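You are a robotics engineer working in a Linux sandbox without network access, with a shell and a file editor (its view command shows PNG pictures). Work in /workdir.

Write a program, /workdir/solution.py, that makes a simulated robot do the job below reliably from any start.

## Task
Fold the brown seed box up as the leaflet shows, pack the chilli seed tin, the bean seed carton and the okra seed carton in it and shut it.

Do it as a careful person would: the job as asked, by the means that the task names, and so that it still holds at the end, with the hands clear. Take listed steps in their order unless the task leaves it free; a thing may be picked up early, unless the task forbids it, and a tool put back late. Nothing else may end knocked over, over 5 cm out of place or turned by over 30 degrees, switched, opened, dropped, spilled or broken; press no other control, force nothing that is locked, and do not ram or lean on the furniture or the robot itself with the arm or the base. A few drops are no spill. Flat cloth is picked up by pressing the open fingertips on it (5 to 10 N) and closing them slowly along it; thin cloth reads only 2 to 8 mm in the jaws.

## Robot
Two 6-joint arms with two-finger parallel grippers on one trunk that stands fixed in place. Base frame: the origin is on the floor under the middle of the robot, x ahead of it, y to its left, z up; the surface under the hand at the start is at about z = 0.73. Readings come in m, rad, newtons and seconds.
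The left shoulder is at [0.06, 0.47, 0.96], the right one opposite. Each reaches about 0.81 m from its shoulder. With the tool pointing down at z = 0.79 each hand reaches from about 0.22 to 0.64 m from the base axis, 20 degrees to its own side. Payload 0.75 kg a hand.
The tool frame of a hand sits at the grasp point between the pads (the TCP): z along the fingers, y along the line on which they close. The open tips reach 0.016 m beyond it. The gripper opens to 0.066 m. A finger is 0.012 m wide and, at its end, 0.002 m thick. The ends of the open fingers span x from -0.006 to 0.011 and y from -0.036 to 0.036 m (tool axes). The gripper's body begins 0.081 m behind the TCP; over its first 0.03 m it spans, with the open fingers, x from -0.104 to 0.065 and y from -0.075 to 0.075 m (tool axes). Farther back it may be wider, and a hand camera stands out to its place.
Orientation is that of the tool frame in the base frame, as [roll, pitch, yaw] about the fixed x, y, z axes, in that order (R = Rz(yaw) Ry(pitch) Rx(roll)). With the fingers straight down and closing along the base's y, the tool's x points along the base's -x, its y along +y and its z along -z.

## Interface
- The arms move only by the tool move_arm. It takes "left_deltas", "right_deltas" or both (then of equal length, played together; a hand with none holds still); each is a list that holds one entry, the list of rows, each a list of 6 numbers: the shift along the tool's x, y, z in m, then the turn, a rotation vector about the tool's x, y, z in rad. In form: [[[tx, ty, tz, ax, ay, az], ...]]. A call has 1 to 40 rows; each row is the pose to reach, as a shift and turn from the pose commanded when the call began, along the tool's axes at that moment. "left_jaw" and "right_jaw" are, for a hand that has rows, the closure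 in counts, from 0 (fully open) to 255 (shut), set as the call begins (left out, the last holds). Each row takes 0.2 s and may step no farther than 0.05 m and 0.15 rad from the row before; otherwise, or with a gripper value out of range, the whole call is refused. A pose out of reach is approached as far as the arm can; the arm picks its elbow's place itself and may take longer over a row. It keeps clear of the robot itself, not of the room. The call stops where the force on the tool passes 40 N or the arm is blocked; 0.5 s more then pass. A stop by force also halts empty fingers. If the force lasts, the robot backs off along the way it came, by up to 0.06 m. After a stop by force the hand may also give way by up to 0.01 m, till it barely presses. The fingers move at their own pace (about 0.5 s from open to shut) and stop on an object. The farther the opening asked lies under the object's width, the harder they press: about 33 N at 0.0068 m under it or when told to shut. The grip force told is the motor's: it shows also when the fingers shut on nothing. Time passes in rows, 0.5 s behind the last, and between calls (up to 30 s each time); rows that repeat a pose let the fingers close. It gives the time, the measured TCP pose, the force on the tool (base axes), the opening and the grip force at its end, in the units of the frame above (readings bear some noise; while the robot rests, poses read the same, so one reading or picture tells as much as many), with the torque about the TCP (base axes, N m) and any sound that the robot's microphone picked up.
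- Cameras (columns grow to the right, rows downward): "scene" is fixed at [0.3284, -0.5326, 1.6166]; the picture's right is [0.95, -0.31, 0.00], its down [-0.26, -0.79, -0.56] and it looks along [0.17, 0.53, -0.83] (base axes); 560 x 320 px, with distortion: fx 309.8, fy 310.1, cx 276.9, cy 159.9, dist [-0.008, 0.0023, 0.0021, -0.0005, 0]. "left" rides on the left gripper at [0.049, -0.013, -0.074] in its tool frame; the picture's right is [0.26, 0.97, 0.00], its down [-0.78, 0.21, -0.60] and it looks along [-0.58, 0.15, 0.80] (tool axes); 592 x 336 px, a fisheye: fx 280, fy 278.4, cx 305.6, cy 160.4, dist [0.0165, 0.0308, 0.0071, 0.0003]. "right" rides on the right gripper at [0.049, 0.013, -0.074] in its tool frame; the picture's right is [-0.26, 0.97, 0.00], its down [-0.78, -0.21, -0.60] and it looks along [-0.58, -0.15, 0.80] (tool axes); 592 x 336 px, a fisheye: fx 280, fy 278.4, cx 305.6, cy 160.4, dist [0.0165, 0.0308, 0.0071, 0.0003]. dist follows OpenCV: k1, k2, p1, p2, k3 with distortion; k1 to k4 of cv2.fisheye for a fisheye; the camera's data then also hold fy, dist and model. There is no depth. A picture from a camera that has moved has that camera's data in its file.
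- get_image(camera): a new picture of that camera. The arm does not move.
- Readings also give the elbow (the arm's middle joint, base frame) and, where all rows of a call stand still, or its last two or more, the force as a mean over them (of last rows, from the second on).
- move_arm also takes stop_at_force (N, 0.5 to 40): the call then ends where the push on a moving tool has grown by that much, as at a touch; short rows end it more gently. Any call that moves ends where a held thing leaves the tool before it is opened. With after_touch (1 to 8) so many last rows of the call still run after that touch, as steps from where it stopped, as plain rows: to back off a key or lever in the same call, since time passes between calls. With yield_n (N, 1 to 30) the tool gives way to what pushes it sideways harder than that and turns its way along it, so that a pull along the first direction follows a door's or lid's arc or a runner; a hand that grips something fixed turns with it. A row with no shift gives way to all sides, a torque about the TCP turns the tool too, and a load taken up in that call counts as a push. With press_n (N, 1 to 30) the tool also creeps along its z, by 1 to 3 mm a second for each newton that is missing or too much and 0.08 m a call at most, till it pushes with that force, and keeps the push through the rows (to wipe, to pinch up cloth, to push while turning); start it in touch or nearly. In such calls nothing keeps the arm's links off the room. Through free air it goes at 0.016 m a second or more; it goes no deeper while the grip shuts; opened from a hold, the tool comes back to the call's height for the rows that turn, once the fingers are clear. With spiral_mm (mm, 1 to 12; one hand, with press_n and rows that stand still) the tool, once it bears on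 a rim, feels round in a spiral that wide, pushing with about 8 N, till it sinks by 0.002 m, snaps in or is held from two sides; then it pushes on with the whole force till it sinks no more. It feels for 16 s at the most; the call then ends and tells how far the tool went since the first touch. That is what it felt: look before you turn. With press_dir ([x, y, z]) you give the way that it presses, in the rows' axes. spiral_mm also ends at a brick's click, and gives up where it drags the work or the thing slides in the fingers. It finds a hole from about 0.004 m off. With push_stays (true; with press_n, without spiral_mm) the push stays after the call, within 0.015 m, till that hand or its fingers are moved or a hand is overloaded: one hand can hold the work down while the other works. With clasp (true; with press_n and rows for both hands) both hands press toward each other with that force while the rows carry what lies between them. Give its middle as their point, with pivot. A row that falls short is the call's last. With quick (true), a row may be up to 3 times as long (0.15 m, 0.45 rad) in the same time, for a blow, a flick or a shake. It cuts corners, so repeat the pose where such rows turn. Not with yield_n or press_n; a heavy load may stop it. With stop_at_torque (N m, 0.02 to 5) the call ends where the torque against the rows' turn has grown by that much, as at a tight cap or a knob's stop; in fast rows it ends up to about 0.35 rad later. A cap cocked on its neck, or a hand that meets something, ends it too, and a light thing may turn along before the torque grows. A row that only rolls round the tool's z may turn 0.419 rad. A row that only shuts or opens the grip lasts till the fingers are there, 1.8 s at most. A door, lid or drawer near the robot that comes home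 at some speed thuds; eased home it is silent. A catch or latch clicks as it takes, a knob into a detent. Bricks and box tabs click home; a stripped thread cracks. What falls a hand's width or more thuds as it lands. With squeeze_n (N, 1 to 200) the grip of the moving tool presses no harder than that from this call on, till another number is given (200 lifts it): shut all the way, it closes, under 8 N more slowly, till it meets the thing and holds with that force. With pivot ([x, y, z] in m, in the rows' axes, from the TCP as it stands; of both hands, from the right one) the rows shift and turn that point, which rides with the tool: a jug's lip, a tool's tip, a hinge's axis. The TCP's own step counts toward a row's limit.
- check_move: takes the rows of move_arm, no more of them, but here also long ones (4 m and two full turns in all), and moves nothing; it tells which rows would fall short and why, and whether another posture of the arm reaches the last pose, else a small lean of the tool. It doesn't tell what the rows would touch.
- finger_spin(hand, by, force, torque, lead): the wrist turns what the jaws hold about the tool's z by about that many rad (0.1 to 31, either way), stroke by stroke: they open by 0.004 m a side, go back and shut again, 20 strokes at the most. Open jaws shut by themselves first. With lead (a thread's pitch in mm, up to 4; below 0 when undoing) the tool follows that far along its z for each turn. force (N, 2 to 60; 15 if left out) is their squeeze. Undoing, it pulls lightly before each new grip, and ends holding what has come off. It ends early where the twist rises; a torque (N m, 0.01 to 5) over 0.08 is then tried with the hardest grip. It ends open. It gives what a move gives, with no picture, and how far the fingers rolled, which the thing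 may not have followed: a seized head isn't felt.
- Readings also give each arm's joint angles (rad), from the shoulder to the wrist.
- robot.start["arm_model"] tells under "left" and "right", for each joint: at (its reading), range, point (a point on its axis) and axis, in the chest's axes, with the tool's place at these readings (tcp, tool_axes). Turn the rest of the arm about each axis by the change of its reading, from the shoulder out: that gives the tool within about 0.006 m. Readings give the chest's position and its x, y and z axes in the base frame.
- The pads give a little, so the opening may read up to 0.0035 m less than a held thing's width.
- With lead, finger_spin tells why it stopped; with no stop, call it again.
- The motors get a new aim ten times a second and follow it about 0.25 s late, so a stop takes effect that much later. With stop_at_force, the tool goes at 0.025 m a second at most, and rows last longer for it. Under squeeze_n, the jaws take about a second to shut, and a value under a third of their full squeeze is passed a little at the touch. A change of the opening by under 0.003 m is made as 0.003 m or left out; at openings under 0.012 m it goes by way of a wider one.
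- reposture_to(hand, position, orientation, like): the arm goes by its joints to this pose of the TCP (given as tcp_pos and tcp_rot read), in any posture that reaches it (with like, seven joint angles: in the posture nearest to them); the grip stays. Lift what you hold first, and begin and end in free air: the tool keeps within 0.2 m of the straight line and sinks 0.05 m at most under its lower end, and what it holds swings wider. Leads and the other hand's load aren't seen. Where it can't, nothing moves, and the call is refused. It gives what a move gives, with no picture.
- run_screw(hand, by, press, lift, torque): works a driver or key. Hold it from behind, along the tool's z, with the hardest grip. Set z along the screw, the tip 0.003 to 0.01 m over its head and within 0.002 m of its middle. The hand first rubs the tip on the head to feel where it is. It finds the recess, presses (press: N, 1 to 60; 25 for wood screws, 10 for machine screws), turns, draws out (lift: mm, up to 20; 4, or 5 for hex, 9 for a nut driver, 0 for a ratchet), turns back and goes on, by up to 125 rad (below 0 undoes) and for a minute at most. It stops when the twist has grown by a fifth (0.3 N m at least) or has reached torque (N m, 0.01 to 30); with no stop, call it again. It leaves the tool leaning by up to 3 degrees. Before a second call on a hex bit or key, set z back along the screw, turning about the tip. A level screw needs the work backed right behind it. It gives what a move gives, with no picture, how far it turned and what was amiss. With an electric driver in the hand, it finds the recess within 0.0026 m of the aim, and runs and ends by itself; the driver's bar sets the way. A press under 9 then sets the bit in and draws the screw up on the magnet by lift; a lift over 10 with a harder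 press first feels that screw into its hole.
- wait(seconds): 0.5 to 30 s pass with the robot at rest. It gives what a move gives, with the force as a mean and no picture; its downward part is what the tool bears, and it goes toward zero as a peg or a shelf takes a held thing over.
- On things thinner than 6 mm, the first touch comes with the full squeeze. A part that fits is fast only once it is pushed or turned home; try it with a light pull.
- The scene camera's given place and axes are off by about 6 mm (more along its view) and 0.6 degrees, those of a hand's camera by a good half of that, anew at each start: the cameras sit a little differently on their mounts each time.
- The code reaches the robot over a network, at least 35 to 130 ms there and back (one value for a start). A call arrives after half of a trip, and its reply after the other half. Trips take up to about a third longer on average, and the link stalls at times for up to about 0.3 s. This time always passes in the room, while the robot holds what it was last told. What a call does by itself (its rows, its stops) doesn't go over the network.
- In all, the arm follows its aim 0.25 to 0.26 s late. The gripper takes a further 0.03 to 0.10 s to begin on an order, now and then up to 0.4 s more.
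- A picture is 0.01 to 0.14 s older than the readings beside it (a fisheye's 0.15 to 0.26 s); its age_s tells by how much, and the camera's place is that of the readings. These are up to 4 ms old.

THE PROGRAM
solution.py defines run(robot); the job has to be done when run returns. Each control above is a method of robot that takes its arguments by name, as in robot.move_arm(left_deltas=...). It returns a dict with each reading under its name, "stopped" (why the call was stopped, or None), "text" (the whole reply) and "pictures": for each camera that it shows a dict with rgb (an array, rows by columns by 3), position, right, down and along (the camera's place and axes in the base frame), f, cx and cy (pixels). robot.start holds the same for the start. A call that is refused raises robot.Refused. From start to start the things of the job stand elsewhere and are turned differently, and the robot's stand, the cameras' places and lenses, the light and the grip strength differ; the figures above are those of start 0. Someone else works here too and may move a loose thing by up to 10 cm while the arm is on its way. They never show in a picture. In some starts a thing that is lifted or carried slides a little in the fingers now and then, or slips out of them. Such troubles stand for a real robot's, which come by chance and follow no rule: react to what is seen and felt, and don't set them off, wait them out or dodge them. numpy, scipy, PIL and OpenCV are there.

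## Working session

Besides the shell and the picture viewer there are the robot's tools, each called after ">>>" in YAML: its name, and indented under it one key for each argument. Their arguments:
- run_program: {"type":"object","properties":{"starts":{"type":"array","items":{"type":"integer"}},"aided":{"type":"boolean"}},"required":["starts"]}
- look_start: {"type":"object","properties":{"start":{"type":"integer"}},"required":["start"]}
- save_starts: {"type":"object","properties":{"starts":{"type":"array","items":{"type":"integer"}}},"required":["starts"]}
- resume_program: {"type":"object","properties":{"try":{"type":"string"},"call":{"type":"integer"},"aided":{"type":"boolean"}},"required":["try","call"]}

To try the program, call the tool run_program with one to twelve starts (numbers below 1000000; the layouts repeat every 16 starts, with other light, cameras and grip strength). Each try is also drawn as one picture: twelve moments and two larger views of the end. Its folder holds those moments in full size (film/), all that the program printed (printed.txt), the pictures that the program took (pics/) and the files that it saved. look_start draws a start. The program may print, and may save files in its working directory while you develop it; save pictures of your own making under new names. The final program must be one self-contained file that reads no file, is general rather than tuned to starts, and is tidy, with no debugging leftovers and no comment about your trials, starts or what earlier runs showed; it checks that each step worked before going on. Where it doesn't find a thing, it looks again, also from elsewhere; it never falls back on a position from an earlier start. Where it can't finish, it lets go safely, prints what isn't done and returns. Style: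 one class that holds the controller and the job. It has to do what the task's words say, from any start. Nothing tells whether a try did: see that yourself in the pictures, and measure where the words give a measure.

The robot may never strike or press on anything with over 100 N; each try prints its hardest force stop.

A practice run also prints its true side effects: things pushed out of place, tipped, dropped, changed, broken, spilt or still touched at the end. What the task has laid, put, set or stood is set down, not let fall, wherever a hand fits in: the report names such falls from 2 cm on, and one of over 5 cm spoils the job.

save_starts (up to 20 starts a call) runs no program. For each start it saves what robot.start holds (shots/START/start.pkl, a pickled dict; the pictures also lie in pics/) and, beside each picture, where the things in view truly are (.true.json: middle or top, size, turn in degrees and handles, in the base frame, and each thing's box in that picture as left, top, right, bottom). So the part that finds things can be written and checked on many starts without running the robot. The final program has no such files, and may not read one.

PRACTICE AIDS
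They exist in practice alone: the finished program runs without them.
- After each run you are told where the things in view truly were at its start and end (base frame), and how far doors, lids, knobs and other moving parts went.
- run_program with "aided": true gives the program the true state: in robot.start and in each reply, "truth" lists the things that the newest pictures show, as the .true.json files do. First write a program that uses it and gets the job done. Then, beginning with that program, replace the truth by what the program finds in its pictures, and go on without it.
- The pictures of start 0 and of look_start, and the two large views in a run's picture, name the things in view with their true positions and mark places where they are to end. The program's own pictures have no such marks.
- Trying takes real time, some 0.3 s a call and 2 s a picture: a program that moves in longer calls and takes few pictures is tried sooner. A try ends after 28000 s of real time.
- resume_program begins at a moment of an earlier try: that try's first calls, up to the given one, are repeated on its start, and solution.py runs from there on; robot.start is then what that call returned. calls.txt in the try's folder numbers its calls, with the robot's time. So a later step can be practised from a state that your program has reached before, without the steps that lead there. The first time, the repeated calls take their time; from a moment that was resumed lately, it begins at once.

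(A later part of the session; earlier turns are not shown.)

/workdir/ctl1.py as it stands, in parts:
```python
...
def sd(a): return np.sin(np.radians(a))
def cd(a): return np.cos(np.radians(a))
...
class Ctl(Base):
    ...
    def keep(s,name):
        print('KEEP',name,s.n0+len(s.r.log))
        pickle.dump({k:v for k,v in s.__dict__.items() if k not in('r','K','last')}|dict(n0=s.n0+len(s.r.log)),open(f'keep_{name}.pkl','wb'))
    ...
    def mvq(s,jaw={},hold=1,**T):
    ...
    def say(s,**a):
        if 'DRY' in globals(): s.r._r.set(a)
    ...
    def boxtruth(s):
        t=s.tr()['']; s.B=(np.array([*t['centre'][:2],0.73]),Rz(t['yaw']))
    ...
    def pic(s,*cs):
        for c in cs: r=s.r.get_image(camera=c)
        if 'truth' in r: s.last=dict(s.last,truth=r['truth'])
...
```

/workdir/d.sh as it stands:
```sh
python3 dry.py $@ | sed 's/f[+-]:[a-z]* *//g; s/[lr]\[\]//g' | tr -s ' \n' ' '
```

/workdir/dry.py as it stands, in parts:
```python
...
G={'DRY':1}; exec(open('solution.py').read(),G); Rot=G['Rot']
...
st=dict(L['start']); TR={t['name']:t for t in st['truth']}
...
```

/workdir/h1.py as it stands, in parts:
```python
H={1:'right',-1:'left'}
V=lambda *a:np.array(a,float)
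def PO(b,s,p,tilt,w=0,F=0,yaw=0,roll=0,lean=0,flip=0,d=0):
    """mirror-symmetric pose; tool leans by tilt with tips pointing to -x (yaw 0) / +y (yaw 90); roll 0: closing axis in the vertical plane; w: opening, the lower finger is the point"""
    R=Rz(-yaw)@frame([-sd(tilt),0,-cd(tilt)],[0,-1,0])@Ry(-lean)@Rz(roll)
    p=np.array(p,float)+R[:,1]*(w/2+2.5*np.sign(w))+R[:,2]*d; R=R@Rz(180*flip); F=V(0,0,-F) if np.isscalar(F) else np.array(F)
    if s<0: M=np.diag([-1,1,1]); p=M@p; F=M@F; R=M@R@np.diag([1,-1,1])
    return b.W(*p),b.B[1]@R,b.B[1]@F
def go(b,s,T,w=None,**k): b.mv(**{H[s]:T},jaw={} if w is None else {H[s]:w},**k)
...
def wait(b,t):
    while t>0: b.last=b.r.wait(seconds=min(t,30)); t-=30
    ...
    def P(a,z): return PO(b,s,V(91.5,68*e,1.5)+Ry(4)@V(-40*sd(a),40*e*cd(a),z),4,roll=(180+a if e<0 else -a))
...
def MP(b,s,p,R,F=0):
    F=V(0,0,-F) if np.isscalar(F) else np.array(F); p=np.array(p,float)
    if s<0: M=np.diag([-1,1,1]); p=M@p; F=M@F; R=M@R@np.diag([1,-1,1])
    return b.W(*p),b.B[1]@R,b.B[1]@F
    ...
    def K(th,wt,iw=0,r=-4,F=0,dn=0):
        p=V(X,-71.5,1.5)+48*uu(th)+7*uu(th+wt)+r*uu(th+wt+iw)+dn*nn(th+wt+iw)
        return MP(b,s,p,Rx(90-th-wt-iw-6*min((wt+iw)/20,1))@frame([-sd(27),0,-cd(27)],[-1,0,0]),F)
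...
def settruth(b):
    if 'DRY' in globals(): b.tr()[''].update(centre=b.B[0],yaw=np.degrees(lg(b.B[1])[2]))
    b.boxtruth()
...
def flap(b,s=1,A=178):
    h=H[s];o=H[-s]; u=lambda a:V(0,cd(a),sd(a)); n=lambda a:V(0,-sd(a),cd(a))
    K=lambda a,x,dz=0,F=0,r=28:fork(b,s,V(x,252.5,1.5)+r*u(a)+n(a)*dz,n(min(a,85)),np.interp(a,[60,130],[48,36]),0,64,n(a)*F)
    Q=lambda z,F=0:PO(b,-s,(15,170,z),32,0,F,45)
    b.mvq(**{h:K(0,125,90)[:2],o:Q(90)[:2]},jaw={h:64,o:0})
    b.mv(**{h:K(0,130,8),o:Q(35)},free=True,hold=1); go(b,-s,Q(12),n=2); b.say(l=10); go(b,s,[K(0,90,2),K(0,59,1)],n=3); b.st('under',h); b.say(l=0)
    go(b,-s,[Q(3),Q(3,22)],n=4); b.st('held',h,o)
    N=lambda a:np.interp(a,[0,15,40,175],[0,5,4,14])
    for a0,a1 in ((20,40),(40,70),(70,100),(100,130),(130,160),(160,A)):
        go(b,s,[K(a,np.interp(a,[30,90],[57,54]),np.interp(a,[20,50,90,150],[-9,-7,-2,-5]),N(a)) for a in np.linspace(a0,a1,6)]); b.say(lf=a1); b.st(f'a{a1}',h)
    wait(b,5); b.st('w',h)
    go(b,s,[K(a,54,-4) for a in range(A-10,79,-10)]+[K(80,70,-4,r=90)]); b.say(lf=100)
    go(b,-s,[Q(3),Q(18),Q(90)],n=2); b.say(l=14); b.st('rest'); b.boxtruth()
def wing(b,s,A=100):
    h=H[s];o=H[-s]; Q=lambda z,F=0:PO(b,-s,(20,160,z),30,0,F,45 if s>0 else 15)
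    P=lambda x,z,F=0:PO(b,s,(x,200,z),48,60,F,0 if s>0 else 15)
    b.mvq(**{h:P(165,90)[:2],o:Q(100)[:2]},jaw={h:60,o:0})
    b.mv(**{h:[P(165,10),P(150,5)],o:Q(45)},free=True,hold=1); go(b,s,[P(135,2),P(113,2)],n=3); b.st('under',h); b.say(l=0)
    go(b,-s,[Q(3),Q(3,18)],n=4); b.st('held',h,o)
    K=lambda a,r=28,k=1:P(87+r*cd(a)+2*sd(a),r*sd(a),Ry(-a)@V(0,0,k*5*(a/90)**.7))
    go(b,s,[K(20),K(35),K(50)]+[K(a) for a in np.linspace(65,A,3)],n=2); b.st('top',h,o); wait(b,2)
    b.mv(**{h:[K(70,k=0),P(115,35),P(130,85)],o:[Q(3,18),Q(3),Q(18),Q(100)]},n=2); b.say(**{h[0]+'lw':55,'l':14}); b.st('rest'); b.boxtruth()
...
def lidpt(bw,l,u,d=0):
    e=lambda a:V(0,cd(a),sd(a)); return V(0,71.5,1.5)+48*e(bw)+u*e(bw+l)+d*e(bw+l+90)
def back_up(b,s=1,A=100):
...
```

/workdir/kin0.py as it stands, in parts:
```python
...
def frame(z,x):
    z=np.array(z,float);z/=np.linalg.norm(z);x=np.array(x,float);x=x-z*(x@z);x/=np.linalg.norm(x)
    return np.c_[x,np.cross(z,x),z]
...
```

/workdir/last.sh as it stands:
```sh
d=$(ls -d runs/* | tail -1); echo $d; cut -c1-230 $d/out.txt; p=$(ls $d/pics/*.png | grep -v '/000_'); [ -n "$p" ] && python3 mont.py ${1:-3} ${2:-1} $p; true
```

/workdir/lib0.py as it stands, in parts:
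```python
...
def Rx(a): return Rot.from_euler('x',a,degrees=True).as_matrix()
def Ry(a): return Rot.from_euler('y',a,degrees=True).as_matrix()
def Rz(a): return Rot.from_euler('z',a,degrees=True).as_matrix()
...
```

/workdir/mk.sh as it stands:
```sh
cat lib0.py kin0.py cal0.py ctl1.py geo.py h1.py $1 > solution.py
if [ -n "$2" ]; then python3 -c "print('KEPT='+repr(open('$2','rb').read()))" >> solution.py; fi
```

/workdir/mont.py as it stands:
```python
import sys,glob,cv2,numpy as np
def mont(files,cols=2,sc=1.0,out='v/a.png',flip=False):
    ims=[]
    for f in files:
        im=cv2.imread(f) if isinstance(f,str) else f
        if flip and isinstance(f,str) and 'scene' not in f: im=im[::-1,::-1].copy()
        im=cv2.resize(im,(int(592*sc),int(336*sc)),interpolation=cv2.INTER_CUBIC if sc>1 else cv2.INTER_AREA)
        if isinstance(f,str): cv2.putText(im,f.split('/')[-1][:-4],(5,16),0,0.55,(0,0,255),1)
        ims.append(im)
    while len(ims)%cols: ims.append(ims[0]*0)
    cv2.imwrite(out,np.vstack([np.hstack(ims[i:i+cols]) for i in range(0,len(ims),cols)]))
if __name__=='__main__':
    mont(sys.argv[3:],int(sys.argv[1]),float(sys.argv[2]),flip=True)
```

```bash
cd /workdir && sh last.sh 2 1
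```

```text
runs/046_start14
in #82 | l -55.5,176.5,3.1 e 9,-14,-15 F -6,-14,6 w0.0 | r 65.2,181.4,8.3 e 0,-9,-9 F 11,-7,5 w0.0 | box 43,-15,9 y-111 t3 lfe=90 llw=59 l=8 rlw=76 wt=83
rest #84 | box 42,-12,2 y-112 t0 llw=52 l=10
KEEP over 84
under #88 | r 54.1,213.0,25.5 e -1,-2,1 F 9,-6,6 w59.8 | box -2,-6,1 y-111 t0 bw=-0 wt=80
a25 #89 | r 58.2,167.8,92.5 e -1,-2,0 F -8,8,-9 w60.1 | box -2,-6,1 y-111 t0 bw=14 l=32
a50 #90 | r 63.2,115.4,129.3 e -0,-3,0 F -10,7,-7 w60.1 | box -2,-6,1 y-111 t0 bw=37 l=35
a75 #91 | r 67.1,54.0,144.8 e 0,-2,1 F -11,6,-5 w60.1 | box -2,-6,1 y-111 t0 bw=62
a92 #92 | r 67.8,12.7,144.0 e 1,-1,2 F 10,-0,1 w60.1 | box -2,-6,1 y-111 t0 bw=80 lbe=89 l=32
w #93 | r 66.7,12.4,144.3 e -0,-2,3 F 7,0,2 w60.1 | box -3,-7,1 y-111 t0 
KEEP up 93
l22 #94 | r 67.6,10.1,140.8 e 1,-2,-0 F 11,-1,2 w60.1 | box -3,-7,1 y-111 t0 bw=82 l=31
off #95 | r 67.4,9.7,140.1 e 1,-3,-1 F 8,-0,3 w60.1 | box -10,-30,2 y-119 t0 bw=73 llw=51 l=24 rbe=88
l30 #96 | r 67.5,-8.4,130.0 e 1,0,-2 F 12,5,1 w60.1 | box -1,2,5 y-119 t3 l=33 rbe=90 wt=79
l40 #97 | r 66.4,-19.7,122.0 e -1,3,0 F 11,7,3 w60.3 | box -1,0,6 y-119 t4 l=42 wt=77
l50 #98 | r 61.3,-23.0,119.2 e -6,11,9 F 10,11,10 w60.9 | box -8,-8,6 y-115 t3 rbe=92
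NOTE ["right hand out of reach, approached as far as the arm can: row 3 (row 3: the arm would meet the robot's body; short by 0.006 m and 0.017 rad)"]
abort #99 | l -154.6,-60.3,69.4 e -0,-1,-1 F 3,8,-7 w0.0 | r 59.0,-23.2,118.3 e -8,11,8 F 10,13,12 w61.3 | box -9,-10,5 y-114 t3 rbe=94 rlw=74 wt=78
Traceback (most recent call last):
  File "solution.py", line 193, in run
    try: exp(b)
         ~~~^^^
  File "solution.py", line 438, in exp
    go(b,s,K(92,l,68,-2,2),n=4); b.st(f'l{l}',h); b.say(l=l)
    ~~^^^^^^^^^^^^^^^^^^^^^^^^^
  File "solution.py", line 245, in go
    def go(b,s,T,w=None,**k): b.mv(**{H[s]:T},jaw={} if w is None else {H[s]:w},**k)
                              ~~~~^^^^^^^^^^^^^^^^^^^^^^^^^^^^^^^^^^^^^^^^^^^^^^^^^^
  File "solution.py", line 151, in mv
    s.play({h:v+v[-1:]*hold for h,v in P.items()},jaw,free,**kw)
    ~~~~~~^^^^^^^^^^^^^^^^^^^^^^^^^^^^^^^^^^^^^^^^^^^^^^^^^^^^^^
SystemError
```

```bash
cd /workdir && python3 - <<'E'
s=open('h1.py').read()
s=s.replace("P=lambda x,z,F=0:PO(b,s,(x,200,z),48,60,F,0 if s>0 else 15)","P=lambda x,z,F=0,t=48:PO(b,s,(x,200,z),t,60,F,0 if s>0 else 15)")
s=s.replace("K=lambda a,r=28,k=1:P(87+r*cd(a)+2*sd(a),r*sd(a),Ry(-a)@V(0,0,k*5*(a/90)**.7))","K=lambda a,r=28,k=1:P(87+r*cd(a)+2*sd(a),r*sd(a)+max(0,-4*cd(a)),Ry(-a)@V(0,0,k*np.interp(a,[0,30,90,170],[0,3,5,7])),np.interp(a,[60,130],[48,36]))")
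s=s.replace("[K(a) for a in np.linspace(65,A,3)],n=2); b.st('top',h,o); wait(b,2)","[K(a) for a in np.linspace(65,A,8)],n=2); b.st('top',h,o); wait(b,4); go(b,s,[K(a,k=0) for a in np.linspace(A,80,6)])")
open('h1.py','w').write(s)
E
cat > e19.py <<'E'
def exp(b):
    b.strict=1; b.boxtruth(); s=1;h='right'
    wing(b,1,150); wing(b,-1,150); b.keep('over'); K,Q=back_up(b,A=105); b.keep('up')
    go(b,s,[K(a,15,68,-4) for a in range(95,44,-10)]+[K(45,15,130,-4)]); b.say(bw=50)
    go(b,-s,[Q(3),Q(8),Q(90)],n=2); b.st('rest'); b.pic('scene'); b.keep('rest')
E
sh mk.sh e19.py runs/045_start14/keep_wings.pkl; sh d.sh runs/045_start14
```

```text
-- under -- held -- top -- rest -- under -- held -- top -- rest KEEP over 95 -- under -- a25 -- a50 -- a75 -- a105 -- w KEEP up 104 -- rest KEEP rest 107 
```

>>> resume_program:
  try: "runs/045_start14"
  call: 254
  aided: true

```text
start 14: the program ran to its end; ended at 775 s after 28 calls; force stops 0; side effects: none; picture: runs/047_start14/film.png
truly, at the start (base frame, m): brown seed box middle [0.358, -0.017, 0.731], turned -88.0 degrees; chilli seed tin middle [0.395, 0.308, 0.74], turned -80.0 degrees; brown seed box inside top [0.359, -0.017, 0.733], turned -88.0 degrees; bean seed carton middle [0.352, -0.334, 0.74], turned -68.0 degrees; okra seed carton middle [0.45, -0.311, 0.74], turned -93.0 degrees; brown seed box left front ear middle [0.257, 0.096, 0.731], turned to -0.0 degrees (shut 90.0, open 0.0); brown seed box front wall middle [0.262, -0.02, 0.731], turned to -0.0 degrees (shut 90.0, open 0.0); brown seed box left side middle [0.354, 0.099, 0.731], turned to 0.0 degrees (shut 90.0, open 0.0); brown seed box wall top middle [0.234, -0.021, 0.731], turned to -0.0 degrees (shut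 90.0, open 0.0); brown seed box inner wall middle [0.208, -0.021, 0.731], turned to -0.0 degrees (shut 90.0, open 0.0); brown seed box left back ear middle [0.449, 0.101, 0.731], turned to 0.0 degrees (shut 90.0, open 0.0); brown seed box right side middle [0.361, -0.133, 0.731], turned to 0.0 degrees (shut 90.0, open 0.0); brown seed box back wall middle [0.453, -0.014, 0.731], turned to -0.0 degrees (shut 90.0, open 0.0); brown seed box right front ear middle [0.264, -0.135, 0.731], turned to -0.0 degrees (shut 90.0, open 0.0); brown seed box right back ear middle [0.456, -0.13, 0.731], turned to 0.0 degrees (shut 90.0, open 0.0); brown seed box left lid wing middle [0.544, 0.093, 0.731], turned to 0.0 degrees (shut 90.0, open 0.0)
truly, at the end (base frame, m): brown seed box middle [0.321, 0.048, 0.731], turned -109.0 degrees; chilli seed tin middle [0.395, 0.308, 0.74], turned -80.0 degrees; brown seed box inside top [0.322, 0.048, 0.733], turned -109.0 degrees; bean seed carton middle [0.352, -0.334, 0.74], turned -68.0 degrees; okra seed carton middle [0.45, -0.311, 0.74], turned -93.0 degrees; brown seed box right lid wing middle [0.413, -0.078, 0.832], turned to 83.9 degrees (shut 90.0, open 0.0); brown seed box wall top middle [0.256, 0.071, 0.78], turned to 80.5 degrees (shut 90.0, open 0.0); brown seed box left front ear middle [0.277, 0.13, 0.756], turned to 89.6 degrees (shut 90.0, open 0.0); brown seed box inner wall middle [0.26, 0.07, 0.757], turned to 98.5 degrees (shut 90.0, open 0.0); brown seed box front wall middle [0.253, 0.072, 0.756], turned to 89.5 degrees (shut 90.0, open 0.0); brown seed box left side middle [0.351, 0.135, 0.756], turned to 88.8 degrees (shut 90.0, open 0.0); brown seed box left back ear middle [0.408, 0.087, 0.756], turned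 to 86.5 degrees (shut 90.0, open 0.0); brown seed box lid flap middle [0.471, -0.004, 0.883], turned to 103.1 degrees (shut 90.0, open 0.0); brown seed box lid middle [0.455, 0.001, 0.82], turned to 17.1 degrees (shut 90.0, open 0.0); brown seed box right back ear middle [0.365, -0.036, 0.756], turned to 86.6 degrees (shut 90.0, open 0.0); brown seed box back wall middle [0.406, 0.019, 0.747], turned to 41.3 degrees (shut 90.0, open 0.0)
truly, parts that move: brown seed box left front ear turns from 90 (shut) to 0 (open) degrees: -0 at the start, -0 to 89.6 on the way, 89.6 at the end; brown seed box front wall turns from 90 (shut) to 0 (open) degrees: -0 at the start, -0 to 89.5 on the way, 89.5 at the end; brown seed box left side turns from 90 (shut) to 0 (open) degrees: 0 at the start, 0 to 88.8 on the way, 88.8 at the end; brown seed box wall top turns from 90 (shut) to 0 (open) degrees: -0 at the start, -0 to 80.5 on the way, 80.5 at the end; brown seed box inner wall turns from 90 (shut) to 0 (open) degrees: -0 at the start, -0 to 98.6 on the way, 98.5 at the end; brown seed box left back ear turns from 90 (shut) to 0 (open) degrees: 0 at the start, 0 to 89.1 on the way, 86.5 at the end; brown seed box right side turns from 90 (shut) to 0 (open) degrees: 0 at the start, 0 to 88.8 on the way, 88.8 at the end; brown seed box back wall turns from 90 (shut) to 0 (open) degrees: -0 at the start, -2.6 to 84.3 on the way, 41.3 at the end
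```

```bash
cd /workdir && sh last.sh 2 1
```

```text
runs/047_start14
under #82 | r 90.0,199.6,26.5 e -1,-0,0 F 10,-7,6 w59.8 | box 0,0,2 y-108 t0 lfe=90
held #83 | r 89.5,199.8,26.6 e -2,-0,0 F 9,-5,6 w59.8 | l -19.0,157.1,2.1 e 1,-3,-1 F 4,7,17 w0.0 | box 1,-2,7 y-107 t1 l=4 wt=82
top #84 | r 36.6,199.5,38.5 e -1,-1,2 F 12,-7,8 w59.4 | l -19.3,156.6,2.0 e 1,-3,-1 F 3,6,16 w0.0 | box -0,-3,7 y-108 t1 rlw=143
rest #87 | box -0,-2,2 y-108 t0 l=9 rlw=84 wt=80
under #90 | l -92.2,206.0,28.5 e -0,0,2 F -3,-16,5 w59.8 | box 0,0,2 y-108 t0 
held #91 | l -91.7,206.2,28.4 e 0,1,2 F -2,-12,5 w59.8 | r 21.7,159.1,2.5 e 2,-1,-0 F -8,5,15 w0.0 | box 1,0,14 y-108 t5 l=7 wt=87
top #92 | l -38.8,204.6,34.3 e -0,-2,-2 F -5,-8,7 w59.6 | r 21.9,159.1,2.4 e 2,-1,-1 F -7,5,17 w0.0 | box 1,0,14 y-108 t5 llw=150
rest #95 | box 1,0,2 y-108 t0 llw=87 l=9 wt=81
KEEP over 95
under #99 | r 56.1,213.6,25.1 e 1,-1,0 F 10,-7,7 w59.8 | box -2,-4,1 y-106 t0 
a25 #100 | r 60.1,167.5,89.8 e 1,-3,-2 F -9,10,-10 w60.3 | box -2,-4,1 y-106 t0 l=30
a50 #101 | r 62.6,116.1,127.8 e -1,-2,-1 F -11,10,-7 w60.1 | box -2,-4,1 y-106 t0 l=33
a75 #102 | r 68.0,53.4,143.0 e 1,-3,-1 F -12,8,-5 w60.1 | box -2,-4,1 y-106 t0 bw=65 lbe=88 l=32
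a105 #103 | r 70.6,14.2,136.9 e 4,31,5 F 15,6,3 w60.9 | box 2,-9,1 y-109 t0 bw=74 l=38
w #104 | r 67.5,-9.2,132.2 e 1,7,0 F 10,4,4 w60.9 | box 1,-9,1 y-109 t0 bw=84 lbe=89 l=37 lf=104
KEEP up 104
rest #106 | box 2,-9,1 y-109 t0 lbe=86 l=17
KEEP rest 107
```

```bash
cd /workdir && cat > e20.py <<'E'
def exp(b):
    b.strict=1; b.boxtruth(); s=1;h='right'
    O=frame([-sd(14),0,-cd(14)],[-1,0,0]); G=lambda z:MP(b,-1,V(5,-68,z),O)
    b.mvq(left=G(90)[:2],right=PO(b,1,(220,120,130),25)[:2],jaw={'left':30,'right':0}); go(b,-1,G(22),free=True,hold=1); go(b,-1,G(22),0,n=4); go(b,-1,G(27),n=2)
    b.B=(V(.365,.04,.73),Rz(-108)); go(b,-1,[G(27),G(22)],step=.01); go(b,-1,[G(22),G(45),G(90)],30,n=3); settruth(b)
    Q=lambda z,F=0:PO(b,-s,(78,-69,z),38,0,F,0)
    K=lambda bw,l,d=-2,F=0,D=0,u=110:PO(b,s,V(70,4.9,0)+lidpt(bw,l,u,d),25,0,V(0,-sd(bw+l),cd(bw+l))*F-V(0,0,D),lean=np.interp(bw+l,[60,130],[-30,0]))
    b.mvq(left=Q(90)[:2],right=K(41,17,-35)[:2],jaw={'left':0}); go(b,-s,Q(62),free=True,hold=1); go(b,-s,[Q(51),Q(51,10)],n=2); b.st('held','left'); b.keep('a')
    for bw,l,F,D in ((50,20,1,0),(60,25,1.5,0),(70,30,2,1),(80,34,2,1),(90,36,2,1),(92,45,2,1),(92,55,2,1),(92,65,2,1),(91,75,2,1),(90,83,3,1),(90,90,3,2),(90,90,3,8),(90,90,3,16)):
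        go(b,s,K(bw,l,-2,F,D),n=5); b.st(f'{bw},{l}',h); b.say(bw=bw,l=l)
    b.pic('left'); b.keep('shut')
    go(b,s,[K(90,90),K(90,90,-30),K(90,90,-100)],n=4); go(b,-s,[Q(51),Q(60),PO(b,-s,(150,-30,120),38)],n=2); b.pic('left','scene'); b.st('end')
E
sh mk.sh e20.py runs/047_start14/keep_rest.pkl; sh d.sh runs/047_start14; tail -1 runs/047_start14/calls.txt
```

```text
 Traceback (most recent call last): File "<string>", line 193, in run File "<string>", line 439, in exp File "<string>", line 159, in mvq RuntimeError: reach right [ 0.5341 -0.0886 0.8377] [0.49 1.1763 0.3484 0.5644 1.6716 0.66 ] 282 775.4 s get_image
```

```bash
cd /workdir && sed -i 's/lidpt(bw,l,u,d),25,0/lidpt(bw,l,u,d),np.interp(bw+l,[70,130],[42,22]),0/; s/\[-30,0\]/[-5,0]/; s/u=110/u=100/' e20.py; sh mk.sh e20.py runs/047_start14/keep_rest.pkl; sh d.sh runs/047_start14
```

```text
 -- held KEEP a 116 -- 50,20 -- 60,25 -- 70,30 -- 80,34 -- 90,36 -- 92,45 -- 92,55 -- 92,65 -- 91,75 -- 90,83 -- 90,90 -- 90,90 -- 90,90 KEEP shut 130 -- end 
```

>>> resume_program:
  try: "runs/047_start14"
  call: 282
  aided: true

```text
start 14: the program ran to its end; ended at 820 s after 27 calls; force stops 0; side effects: none; picture: runs/048_start14/film.png
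truly, at the start (base frame, m): brown seed box middle [0.358, -0.017, 0.731], turned -88.0 degrees; chilli seed tin middle [0.395, 0.308, 0.74], turned -80.0 degrees; brown seed box inside top [0.359, -0.017, 0.733], turned -88.0 degrees; bean seed carton middle [0.352, -0.334, 0.74], turned -68.0 degrees; okra seed carton middle [0.45, -0.311, 0.74], turned -93.0 degrees; brown seed box left front ear middle [0.257, 0.096, 0.731], turned to -0.0 degrees (shut 90.0, open 0.0); brown seed box front wall middle [0.262, -0.02, 0.731], turned to -0.0 degrees (shut 90.0, open 0.0); brown seed box left side middle [0.354, 0.099, 0.731], turned to 0.0 degrees (shut 90.0, open 0.0); brown seed box wall top middle [0.234, -0.021, 0.731], turned to -0.0 degrees (shut 90.0, open 0.0); brown seed box inner wall middle [0.208, -0.021, 0.731], turned to -0.0 degrees (shut 90.0, open 0.0); brown seed box left back ear middle [0.449, 0.101, 0.731], turned to 0.0 degrees (shut 90.0, open 0.0); brown seed box right side middle [0.361, -0.133, 0.731], turned to 0.0 degrees (shut 90.0, open 0.0); brown seed box back wall middle [0.453, -0.014, 0.731], turned to -0.0 degrees (shut 90.0, open 0.0); brown seed box right front ear middle [0.264, -0.135, 0.731], turned to -0.0 degrees (shut 90.0, open 0.0); brown seed box right back ear middle [0.456, -0.13, 0.731], turned to 0.0 degrees (shut 90.0, open 0.0); brown seed box left lid wing middle [0.544, 0.093, 0.731], turned to 0.0 degrees (shut 90.0, open 0.0)
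truly, at the end (base frame, m): brown seed box middle [0.352, 0.037, 0.731], turned -116.0 degrees; chilli seed tin middle [0.395, 0.308, 0.74], turned -80.0 degrees; brown seed box inside top [0.353, 0.037, 0.733], turned -116.0 degrees; bean seed carton middle [0.352, -0.334, 0.74], turned -68.0 degrees; okra seed carton middle [0.45, -0.311, 0.74], turned -93.0 degrees; brown seed box lid flap middle [0.406, 0.011, 0.891], turned to 102.3 degrees (shut 90.0, open 0.0); brown seed box right lid wing middle [0.378, -0.074, 0.833], turned to 83.9 degrees (shut 90.0, open 0.0); brown seed box lid middle [0.433, -0.002, 0.834], turned to 51.0 degrees (shut 90.0, open 0.0); brown seed box left side middle [0.392, 0.12, 0.756], turned to 89.1 degrees (shut 90.0, open 0.0); brown seed box right side middle [0.312, -0.045, 0.756], turned to 89.1 degrees (shut 90.0, open 0.0); brown seed box left lid wing middle [0.477, 0.094, 0.836], turned to 6.2 degrees (shut 90.0, open 0.0); brown seed box wall top middle [0.29, 0.067, 0.78], turned to 81.8 degrees (shut 90.0, open 0.0); brown seed box left front ear middle [0.317, 0.124, 0.756], turned to 89.6 degrees (shut 90.0, open 0.0); brown seed box right front ear middle [0.263, 0.011, 0.756], turned to 89.6 degrees (shut 90.0, open 0.0); brown seed box right back ear middle [0.386, -0.051, 0.756], turned to 86.6 degrees (shut 90.0, open 0.0); brown seed box inner wall middle [0.293, 0.066, 0.757], turned to 97.3 degrees (shut 90.0, open 0.0)
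truly, parts that move: brown seed box left front ear turns from 90 (shut) to 0 (open) degrees: -0 at the start, -0 to 90.8 on the way, 89.6 at the end; brown seed box front wall turns from 90 (shut) to 0 (open) degrees: -0 at the start, -0 to 90.6 on the way, 89.5 at the end; brown seed box left side turns from 90 (shut) to 0 (open) degrees: 0 at the start, 0 to 89.1 on the way, 89.1 at the end; brown seed box wall top turns from 90 (shut) to 0 (open) degrees: -0 at the start, -0 to 81.8 on the way, 81.8 at the end; brown seed box inner wall turns from 90 (shut) to 0 (open) degrees: -0 at the start, -0 to 99.5 on the way, 97.3 at the end; brown seed box left back ear turns from 90 (shut) to 0 (open) degrees: 0 at the start, 0 to 89.1 on the way, 87.2 at the end; brown seed box right side turns from 90 (shut) to 0 (open) degrees: 0 at the start, 0 to 89.1 on the way, 89.1 at the end; brown seed box back wall turns from 90 (shut) to 0 (open) degrees: -0 at the start, -2.6 to 84.3 on the way, 40.3 at the end
```

```bash
cd /workdir && sh last.sh 2 1
```

```text
runs/048_start14
held #116 | l -78.3,-71.0,51.1 e -0,-2,0 F -2,-4,18 w0.0 | box -0,1,2 y-107 t0 bw=40
KEEP a 116
50,20 #117 | r 70.8,143.3,129.3 e 1,-0,-2 F -12,10,-5 w0.0 | box -2,2,2 y-107 t0 l=19
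60,25 #118 | r 69.6,108.7,141.6 e -0,-2,-1 F -13,10,-4 w0.0 | box -2,3,2 y-106 t0 lbe=88 llw=58 l=23 rbe=88
70,30 #119 | r 71.2,74.2,141.7 e 1,-3,-4 F -13,7,-5 w0.0 | box -2,3,1 y-106 t0 l=25
80,34 #120 | r 71.4,43.8,138.7 e 1,-2,-2 F -8,5,-6 w0.0 | box -2,3,1 y-106 t0 l=28 rbe=90
90,36 #121 | r 71.3,18.0,129.3 e 1,-1,-2 F 15,-3,1 w0.0 | box -2,3,1 y-106 t0 l=41
92,45 #122 | r 71.4,4.5,118.0 e 1,2,-1 F -3,4,7 w0.0 | box 5,-5,2 y-112 t0 l=45
92,55 #123 | r 70.9,-5.7,106.6 e 1,2,1 F -1,4,10 w0.0 | box 8,-10,1 y-116 t0 llw=47 l=50 rlw=86
92,65 #124 | r 69.7,-15.7,92.0 e -0,1,2 F -4,2,8 w0.0 | box 8,-10,1 y-116 t0 lfe=91 llw=26 l=61 rbe=92
91,75 #125 | r 70.3,-21.6,76.5 e 0,-1,1 F -6,1,6 w0.0 | box 8,-10,1 y-116 t0 llw=11 l=72 lf=103
90,83 #126 | r 71.7,-25.0,61.4 e 2,-2,-2 F -2,-0,7 w0.0 | box 8,-10,1 y-116 t0 llw=-4 l=82 rlw=87
90,90 #127 | r 71.9,-25.5,51.5 e 2,-2,-0 F 0,-0,11 w0.0 | box 8,-10,1 y-116 t0 llw=-17 l=89 rbe=91
90,90 #128 | r 72.0,-25.4,50.3 e 2,-2,-1 F -8,2,17 w0.0 | box 8,-10,1 y-116 t0 llw=-19
90,90 #129 | r 72.5,-25.5,50.3 e 2,-2,-1 F -13,4,20 w0.0 | box 8,-10,1 y-116 t0 
KEEP shut 130
end #134 | box 8,-10,1 y-116 t0 iw=97 lfe=90 llw=6 l=51 rbe=87 rlw=84
```

```bash
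cd /workdir && python3 - <<'E'
s=open('h1.py').read()
s=s.replace("N=lambda a:np.interp(a,[0,15,40,175],[0,5,4,14])","N=lambda a:np.interp(a,[0,15,40,100],[0,5,4,3.5])").replace("((20,40),(40,70),(70,100),(100,130),(130,160),(160,A))","((20,40),(40,70),(70,A))").replace("range(A-10,79,-10)]+[K(80,70,-4,r=90)]); b.say(lf=100)","range(A-10,44,-10)]+[K(45,110,-4,r=40),K(70,110,-4,r=90)]); b.say(lf=58)")
s+='''def redrag(b,goal):
    O=frame([-sd(14),0,-cd(14)],[-1,0,0]); G=lambda z:MP(b,-1,V(5,-68,z),O)
    b.mvq(left=G(90)[:2],right=PO(b,1,(220,120,130),25)[:2],jaw={'left':30,'right':0}); go(b,-1,G(22),free=True,hold=1); go(b,-1,G(22),0,n=4); go(b,-1,G(27),n=2)
    b.B=(V(*goal[:2],.73),Rz(goal[2])); go(b,-1,[G(27),G(22)],step=.01); go(b,-1,[G(22),G(45),G(90)],30,n=3); settruth(b)
def shut(b,s=1):
    h=H[s];o=H[-s]; Q=lambda z,F=0:PO(b,-s,(70,-68,z),35,0,F,10)
    K=lambda bw,l,d=-2,F=0,D=0,u=100:PO(b,s,V(65,4.9,0)+lidpt(bw,l,u,d),np.interp(bw+l,[70,130],[42,22]),0,V(0,-sd(bw+l),cd(bw+l))*F-V(0,0,D),lean=np.interp(bw+l,[60,130],[-5,0]))
    b.mvq(left=Q(90)[:2],right=K(41,17,-35)[:2],jaw={o:0,h:0}); go(b,-s,Q(62),free=True,hold=1); go(b,-s,[Q(51),Q(51,14)],n=2); b.st('held',o)
    for bw,l,F,D in ((50,20,1,0),(60,25,1.5,0),(70,30,2,1),(80,34,2,1),(90,36,2,1),(92,45,2,1),(92,55,2,1),(91,67,2,1)):
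        go(b,s,K(bw,l,-2,F,D),n=5); b.st(f'{bw},{l}',h); b.say(bw=bw,l=l)
    R=Rx(-22)@frame([-sd(24),0,-cd(24)],[-1,0,0]); T=lambda d,F=0:MP(b,-s,V(45,0,0)+lidpt(90,68,7+22,-3.5-d),R,V(0,-.2*F,-F))
    go(b,-s,[Q(51),Q(60),PO(b,-s,(150,-60,110),30)],n=2); b.boxtruth(); b.mvq(**{o:MP(b,-s,(110,60,130),R)[:2]},jaw={o:42}); go(b,-s,T(12),free=(o,),hold=1); go(b,-s,[T(0),T(0,16)],n=2); b.st('top',o)
    def Fl(e,g,F=0,off=0,d=25):
        a=180-e+g; u=V(0,cd(a),sd(a)); n=V(0,-sd(a),cd(a))
        return PO(b,s,V(15,0,0)+lidpt(90,90-e,133)+d*u-n*(1.5+off)-Rx(28)@V(0,4.9,0),10,0,F*n,lean=28)
    go(b,s,[K(91,67),K(91,67,-40),Fl(22,55,0,40)],n=2); go(b,s,Fl(22,55,0,10),free=(h,),hold=1); b.pic(h); b.st('pre',h); b.keep('tuck')
    go(b,s,[Fl(22,g,(g-55)/55*7) for g in range(55,111,5)],hold=1); b.st('pushed',h,o); b.pic(h)
    go(b,s,[Fl(e,88+e,7) for e in range(21,13,-1)],hold=1); b.st('down',h,o); b.say(l=76,lf=100)
    go(b,s,[Fl(14,100),Fl(16,100,0,15),Fl(35,100,0,30)],n=3); b.st('off',h)
    D=lambda l,d=-2,F=0:PO(b,s,V(30,0,0)+lidpt(90,l,118,d),15,0,F,lean=15)
    go(b,s,[D(76,-30),D(76),D(83,-2,3),D(90,-2,5)],n=3); b.say(l=90,lf=90); b.st('5',h); go(b,s,D(90,-2,14),n=3); wait(b,6); b.st('14',h)
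    go(b,-s,[T(0),T(10),MP(b,-s,(110,60,130),R)],n=2); b.st('rel'); go(b,s,[D(90),D(90,-10),D(90,-100)],n=3); b.pic(h,o); b.st('end'); wait(b,30); b.st('30s')
'''
open('h1.py','w').write(s)
E
cat > e19.py <<'E'
def exp(b):
    b.strict=1; b.boxtruth(); s=1;h='right'
    flap(b,A=100); wing(b,1,160); wing(b,-1,160); b.keep('over'); redrag(b,(.365,.04,-108)); K,Q=back_up(b,A=90)
    go(b,s,[K(a,15,68,-4) for a in range(85,39,-10)]+[K(45,15,130,-4)]); b.say(bw=41,l=17)
    go(b,-s,[Q(3),Q(8),Q(90)],n=2); b.st('rest'); b.pic('scene','left'); b.boxtruth(); b.keep('rest'); shut(b)
E
sh mk.sh e19.py runs/045_start14/keep_float.pkl; sh d.sh runs/045_start14 13
```

```text
 -- under -- held -- a40 -- a70 -- a100 -- w -- rest -- under -- held -- top -- rest -- under -- held -- top -- rest KEEP over 74 -- under -- a25 -- a50 -- a75 -- a90 -- w -- rest KEEP rest 93 -- held -- 50,20 -- 60,25 -- 70,30 -- 80,34 -- 90,36 -- 92,45 -- 92,55 -- 91,67 -- top -- pre KEEP tuck 111 -- pushed -- down -- off -- 5 -- 14 -- rel -- end -- 30s 
```

```bash
cd /workdir && sed -i 's/back_up(b,A=90)/back_up(b,A=84)/; s/range(85,39,-10)/range(80,39,-10)/' e19.py; sh mk.sh e19.py runs/045_start14/keep_float.pkl
```

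```text
(no output)
```

>>> resume_program:
  try: "runs/045_start14"
  call: 222
  aided: true

```text
start 14: the program ran to its end; ended at 832 s after 76 calls; force stops 0; side effects: none; picture: runs/049_start14/film.png
truly, at the start (base frame, m): brown seed box middle [0.358, -0.017, 0.731], turned -88.0 degrees; chilli seed tin middle [0.395, 0.308, 0.74], turned -80.0 degrees; brown seed box inside top [0.359, -0.017, 0.733], turned -88.0 degrees; bean seed carton middle [0.352, -0.334, 0.74], turned -68.0 degrees; okra seed carton middle [0.45, -0.311, 0.74], turned -93.0 degrees; brown seed box left front ear middle [0.257, 0.096, 0.731], turned to -0.0 degrees (shut 90.0, open 0.0); brown seed box front wall middle [0.262, -0.02, 0.731], turned to -0.0 degrees (shut 90.0, open 0.0); brown seed box left side middle [0.354, 0.099, 0.731], turned to 0.0 degrees (shut 90.0, open 0.0); brown seed box wall top middle [0.234, -0.021, 0.731], turned to -0.0 degrees (shut 90.0, open 0.0); brown seed box inner wall middle [0.208, -0.021, 0.731], turned to -0.0 degrees (shut 90.0, open 0.0); brown seed box left back ear middle [0.449, 0.101, 0.731], turned to 0.0 degrees (shut 90.0, open 0.0); brown seed box right side middle [0.361, -0.133, 0.731], turned to 0.0 degrees (shut 90.0, open 0.0); brown seed box back wall middle [0.453, -0.014, 0.731], turned to -0.0 degrees (shut 90.0, open 0.0); brown seed box right front ear middle [0.264, -0.135, 0.731], turned to -0.0 degrees (shut 90.0, open 0.0); brown seed box right back ear middle [0.456, -0.13, 0.731], turned to 0.0 degrees (shut 90.0, open 0.0); brown seed box left lid wing middle [0.544, 0.093, 0.731], turned to 0.0 degrees (shut 90.0, open 0.0)
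truly, at the end (base frame, m): brown seed box middle [0.364, 0.051, 0.731], turned -103.0 degrees; chilli seed tin middle [0.395, 0.308, 0.74], turned -80.0 degrees; brown seed box inside top [0.366, 0.051, 0.733], turned -103.0 degrees; bean seed carton middle [0.352, -0.334, 0.74], turned -68.0 degrees; okra seed carton middle [0.45, -0.311, 0.74], turned -93.0 degrees; brown seed box left lid wing middle [0.534, 0.103, 0.813], turned to 87.5 degrees (shut 90.0, open 0.0); brown seed box wall top middle [0.297, 0.066, 0.78], turned to 86.4 degrees (shut 90.0, open 0.0); brown seed box left back ear middle [0.448, 0.099, 0.756], turned to 82.6 degrees (shut 90.0, open 0.0); brown seed box left side middle [0.384, 0.141, 0.756], turned to 89.1 degrees (shut 90.0, open 0.0); brown seed box inner wall middle [0.301, 0.065, 0.756], turned to 92.7 degrees (shut 90.0, open 0.0); brown seed box front wall middle [0.294, 0.067, 0.756], turned to 89.4 degrees (shut 90.0, open 0.0); brown seed box right side middle [0.344, -0.038, 0.756], turned to 89.0 degrees (shut 90.0, open 0.0); brown seed box lid middle [0.525, 0.015, 0.798], turned to 14.3 degrees (shut 90.0, open 0.0); brown seed box back wall middle [0.455, 0.031, 0.743], turned to 27.2 degrees (shut 90.0, open 0.0); brown seed box right back ear middle [0.418, -0.027, 0.756], turned to 86.4 degrees (shut 90.0, open 0.0); brown seed box lid flap middle [0.572, 0.005, 0.861], turned to 52.2 degrees (shut 90.0, open 0.0)
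truly, parts that move: brown seed box left front ear turns from 90 (shut) to 0 (open) degrees: -0 at the start, -0 to -0 on the way, -0 at the end; brown seed box front wall turns from 90 (shut) to 0 (open) degrees: -0 at the start, -0 to 89.8 on the way, 89.4 at the end; brown seed box left side turns from 90 (shut) to 0 (open) degrees: 0 at the start, 0 to 89.1 on the way, 89.1 at the end; brown seed box wall top turns from 90 (shut) to 0 (open) degrees: -0 at the start, -0 to 86.4 on the way, 86.4 at the end; brown seed box inner wall turns from 90 (shut) to 0 (open) degrees: -0 at the start, -0 to 99.6 on the way, 92.7 at the end; brown seed box left back ear turns from 90 (shut) to 0 (open) degrees: 0 at the start, 0 to 87.9 on the way, 82.6 at the end; brown seed box right side turns from 90 (shut) to 0 (open) degrees: 0 at the start, 0 to 89 on the way, 89 at the end; brown seed box back wall turns from 90 (shut) to 0 (open) degrees: -0 at the start, -2.6 to 70.3 on the way, 27.2 at the end
```

```bash
cd /workdir && sh last.sh 3 0.8 | cut -c1-190
```

```text
runs/049_start14
under #51 | r 37.1,280.3,28.2 e -0,-0,2 F 14,-14,6 w63.8 | box 0,0,2 y-107 t0 
held #52 | r 37.3,279.2,24.5 e -0,-1,-2 F 13,-12,4 w64.0 | l -18.1,169.0,4.3 e -3,-1,1 F 3,9,21 w0.0 | box -2,-5,13 y-107 t5 l=9 lf=14 wt=85
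a40 #53 | r 42.7,253.9,23.2 e 0,-1,-6 F -11,15,-14 w64.5 | box -2,-5,18 y-106 t8 bw=-2 lf=31 wt=88
a70 #54 | r 51.5,234.0,27.4 e 2,-1,-5 F -11,14,-11 w64.5 | box -2,-5,18 y-106 t8 lf=63
a100 #55 | r 55.9,217.2,26.5 e 3,-1,-4 F 0,6,-8 w64.7 | box -2,-5,18 y-106 t8 lf=92
w #56 | r 54.5,217.0,28.6 e 2,-1,-2 F -2,7,-7 w64.5 | box -2,-5,18 y-107 t8 
rest #58 | box -2,-5,2 y-107 t0 l=11 lf=52 wt=80
under #61 | r 90.6,200.2,26.7 e -1,0,1 F 10,-7,7 w59.8 | box 0,0,2 y-107 t0 
held #62 | r 90.8,199.0,23.4 e -0,-1,-3 F 8,-6,4 w60.3 | l -19.8,157.6,2.0 e 0,-2,-1 F 1,-0,16 w0.0 | box -2,-4,9 y-107 t3 l=5 rlw=15 wt=83
top #63 | r 35.9,198.7,32.5 e 1,-1,0 F 10,-5,9 w59.4 | l -20.4,157.4,1.9 e -0,-3,-1 F -0,1,19 w0.0 | box -2,-4,9 y-107 t3 rlw=151
rest #66 | box -2,-3,2 y-107 t0 l=10 rlw=88 wt=79
under #69 | l -94.1,207.0,27.1 e -2,1,1 F -2,-16,6 w60.1 | box 3,-1,2 y-108 t0 
held #70 | l -93.6,206.3,24.3 e -2,1,-2 F -3,-16,3 w60.3 | r 21.3,159.0,2.5 e 1,-1,-1 F 1,1,17 w0.0 | box 6,-2,17 y-108 t7 llw=10 l=8 wt=87
top #71 | l -35.0,204.1,30.7 e 1,-3,-2 F -6,-17,9 w59.6 | r 22.2,158.9,2.2 e 2,-1,-1 F -1,2,17 w0.0 | box 7,-2,17 y-108 t7 llw=151
rest #74 | box 7,-3,2 y-107 t0 llw=89 l=10 wt=80
KEEP over 74
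under #84 | r 55.3,213.6,24.8 e 0,-1,-0 F 12,-9,7 w59.6 | box -1,-3,1 y-107 t0 bw=-0 wt=82
a25 #85 | r 58.8,169.4,88.9 e -0,-1,-3 F -11,12,-8 w59.8 | box -1,-3,1 y-107 t0 bw=14 l=31 wt=80
a50 #86 | r 61.9,116.5,127.4 e -1,-1,-2 F -12,11,-5 w59.8 | box -2,-4,1 y-107 t0 bw=37 l=35
a75 #87 | r 66.4,54.5,142.2 e -0,-2,-2 F -14,9,-4 w59.8 | box -2,-4,1 y-107 t0 bw=63 lbe=87
a84 #88 | r 68.0,37.5,143.1 e 1,4,-1 F -12,10,-6 w60.5 | box -2,-4,1 y-107 t0 bw=70 l=33
w #89 | r 68.5,36.5,143.6 e 2,3,-1 F -7,7,-7 w60.3 | box -2,-5,1 y-107 t0 
rest #91 | box -2,-5,1 y-107 t0 bw=33 l=15
KEEP rest 93
held #96 | l -70.8,-68.0,51.5 e -1,0,1 F 1,-0,18 w0.0 | box -3,4,2 y-100 t0 bw=30 iw=97 wt=82
50,20 #97 | r 64.0,142.2,130.0 e -1,-1,-2 F -13,12,-4 w0.0 | box -5,6,2 y-99 t0 bw=33 iw=95 wt=84
60,25 #98 | r 63.6,108.5,140.5 e -1,-3,-2 F -12,9,-4 w0.0 | box -5,6,2 y-99 t0 
70,30 #99 | r 66.7,73.2,140.1 e 2,-4,-5 F -12,6,-5 w0.0 | box -5,6,2 y-99 t0 wt=85
80,34 #100 | r 67.3,40.3,136.0 e 2,-6,-5 F -11,4,-4 w0.0 | box -5,6,2 y-99 t0 iw=93
90,36 #101 | r 67.2,15.0,126.8 e 2,-4,-5 F 14,-5,0 w0.0 | box -6,6,2 y-99 t0 
92,45 #102 | r 68.0,-0.2,113.2 e 3,-3,-6 F -3,1,5 w0.0 | box -6,6,2 y-99 t0 
92,55 #103 | r 68.0,-10.8,100.4 e 3,-3,-5 F -2,1,5 w0.0 | box -6,6,2 y-99 t0 
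91,67 #104 | r 68.4,-18.3,83.5 e 3,-2,-5 F -3,2,5 w0.0 | box -6,6,2 y-99 t0 
top #108 | l -49.1,32.8,42.9 e -4,-13,-21 F -1,0,6 w42.0 | box 1,0,4 y-99 t2 bw=29 lbe=83 wt=90
pre #111 | r 14.5,-82.5,93.8 e -0,1,1 F -4,-0,4 w0.0 | box 1,0,4 y-99 t2 
KEEP tuck 111
pushed #112 | r 22.0,-42.5,73.4 e 7,16,1 F 16,-2,2 w0.0 | l -49.0,31.9,41.8 e -4,-14,-22 F 1,1,6 w41.8 | box 1,0,4 y-99 t2 
down #114 | r 20.9,-48.2,55.8 e 6,16,1 F -5,1,4 w0.0 | l -48.9,31.7,41.6 e -4,-14,-22 F 1,1,6 w41.8 | box 1,0,4 y-99 t2 
off #115 | r 15.2,-81.6,111.3 e 0,-1,-3 F 2,1,-8 w0.0 | box -1,-1,2 y-101 t1 bw=27 wt=86
5 #116 | r 35.9,-47.1,42.6 e 6,-1,-9 F -4,1,4 w0.0 | box -1,-1,3 y-101 t2 wt=88
14 #118 | r 44.5,-49.0,29.6 e 15,-2,-22 F -0,2,5 w0.0 | box -1,-1,1 y-102 t0 wt=86
rel #119 | box -1,-2,1 y-102 t0 
end #122 | box -1,-3,1 y-103 t0 
30s #123 | box -1,-3,1 y-103 t0 
```

```bash
cd /workdir && python3 - <<'E'
s=open('h1.py').read()
s=s.replace("D=0,u=100:PO(b,s,V(65,4.9,0)+lidpt(bw,l,u,d),np.interp(bw+l,[70,130],[42,22])","D=0,u=100,x=62:PO(b,s,V(x,4.9,0)+lidpt(bw,l,u,d),np.interp(bw+l,[70,130],[50,22])")
s=s.replace("right=K(41,17,-35)[:2]","right=K(10,20,x=170)[:2]").replace("b.st('held',o)\n    for bw,l,F,D in ((50,20,1,0),","b.st('held',o); go(b,s,[K(10,20),K(25,20),K(38,20)])\n    for bw,l,F,D in ((50,20,1,0),")
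s=s.replace("(60,25,1.5,0),(70,30,2,1),(80,34,2,1),","(65,27,2,.5),(80,34,2,1),")
open('h1.py','w').write(s)
E
cat > e20.py <<'E'
def exp(b):
    b.boxtruth(); b.pic('scene'); shut(b)
E
sh mk.sh e20.py runs/049_start14/keep_rest.pkl; sh d.sh runs/049_start14 46
```

```text
 -- held -- 50,20 -- 65,27 -- 80,34 -- 90,36 -- 92,45 -- 92,55 -- 91,67 -- top -- pre KEEP tuck 112 -- pushed -- down -- off -- 5 -- 14 -- rel -- end -- 30s 
```

>>> resume_program:
  try: "runs/049_start14"
  call: 268
  aided: true

```text
start 14: the program ran to its end; ended at 833 s after 31 calls; force stops 0; side effects: seed box flap is still touched; picture: runs/050_start14/film.png
truly, at the start (base frame, m): brown seed box middle [0.358, -0.017, 0.731], turned -88.0 degrees; chilli seed tin middle [0.395, 0.308, 0.74], turned -80.0 degrees; brown seed box inside top [0.359, -0.017, 0.733], turned -88.0 degrees; bean seed carton middle [0.352, -0.334, 0.74], turned -68.0 degrees; okra seed carton middle [0.45, -0.311, 0.74], turned -93.0 degrees; brown seed box left front ear middle [0.257, 0.096, 0.731], turned to -0.0 degrees (shut 90.0, open 0.0); brown seed box front wall middle [0.262, -0.02, 0.731], turned to -0.0 degrees (shut 90.0, open 0.0); brown seed box left side middle [0.354, 0.099, 0.731], turned to 0.0 degrees (shut 90.0, open 0.0); brown seed box wall top middle [0.234, -0.021, 0.731], turned to -0.0 degrees (shut 90.0, open 0.0); brown seed box inner wall middle [0.208, -0.021, 0.731], turned to -0.0 degrees (shut 90.0, open 0.0); brown seed box left back ear middle [0.449, 0.101, 0.731], turned to 0.0 degrees (shut 90.0, open 0.0); brown seed box right side middle [0.361, -0.133, 0.731], turned to 0.0 degrees (shut 90.0, open 0.0); brown seed box back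 wall middle [0.453, -0.014, 0.731], turned to -0.0 degrees (shut 90.0, open 0.0); brown seed box right front ear middle [0.264, -0.135, 0.731], turned to -0.0 degrees (shut 90.0, open 0.0); brown seed box right back ear middle [0.456, -0.13, 0.731], turned to 0.0 degrees (shut 90.0, open 0.0); brown seed box left lid wing middle [0.544, 0.093, 0.731], turned to 0.0 degrees (shut 90.0, open 0.0)
truly, at the end (base frame, m): brown seed box middle [0.351, 0.046, 0.731], turned -109.0 degrees; chilli seed tin middle [0.395, 0.308, 0.74], turned -80.0 degrees; brown seed box inside top [0.352, 0.046, 0.733], turned -109.0 degrees; bean seed carton middle [0.352, -0.334, 0.74], turned -68.0 degrees; okra seed carton middle [0.45, -0.311, 0.74], turned -93.0 degrees; brown seed box lid flap middle [0.315, 0.058, 0.877], turned to -2.7 degrees (shut 90.0, open 0.0); brown seed box left lid wing middle [0.393, 0.125, 0.809], turned to 87.8 degrees (shut 90.0, open 0.0); brown seed box lid middle [0.378, 0.037, 0.821], turned to 60.3 degrees (shut 90.0, open 0.0); brown seed box right lid wing middle [0.337, -0.041, 0.809], turned to 88.4 degrees (shut 90.0, open 0.0); brown seed box wall top middle [0.286, 0.068, 0.78], turned to 87.7 degrees (shut 90.0, open 0.0); brown seed box left back ear middle [0.437, 0.086, 0.756], turned to 88.8 degrees (shut 90.0, open 0.0); brown seed box left side middle [0.38, 0.134, 0.756], turned to 89.1 degrees (shut 90.0, open 0.0); brown seed box inner wall middle [0.29, 0.067, 0.756], turned to 91.4 degrees (shut 90.0, open 0.0); brown seed box front wall middle [0.283, 0.07, 0.756], turned to 89.4 degrees (shut 90.0, open 0.0); brown seed box right side middle [0.321, -0.041, 0.756], turned to 89.1 degrees (shut 90.0, open 0.0); brown seed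 box back wall middle [0.423, 0.022, 0.755], turned to 80.2 degrees (shut 90.0, open 0.0)
truly, parts that move: brown seed box left front ear turns from 90 (shut) to 0 (open) degrees: -0 at the start, -0 to -0 on the way, -0 at the end; brown seed box front wall turns from 90 (shut) to 0 (open) degrees: -0 at the start, -0 to 90 on the way, 89.4 at the end; brown seed box left side turns from 90 (shut) to 0 (open) degrees: 0 at the start, 0 to 89.1 on the way, 89.1 at the end; brown seed box wall top turns from 90 (shut) to 0 (open) degrees: -0 at the start, -0 to 87.7 on the way, 87.7 at the end; brown seed box inner wall turns from 90 (shut) to 0 (open) degrees: -0 at the start, -0 to 99.6 on the way, 91.4 at the end; brown seed box left back ear turns from 90 (shut) to 0 (open) degrees: 0 at the start, 0 to 90.7 on the way, 88.8 at the end; brown seed box right side turns from 90 (shut) to 0 (open) degrees: 0 at the start, 0 to 89.1 on the way, 89.1 at the end; brown seed box back wall turns from 90 (shut) to 0 (open) degrees: -0 at the start, -2.6 to 90.6 on the way, 80.2 at the end
```

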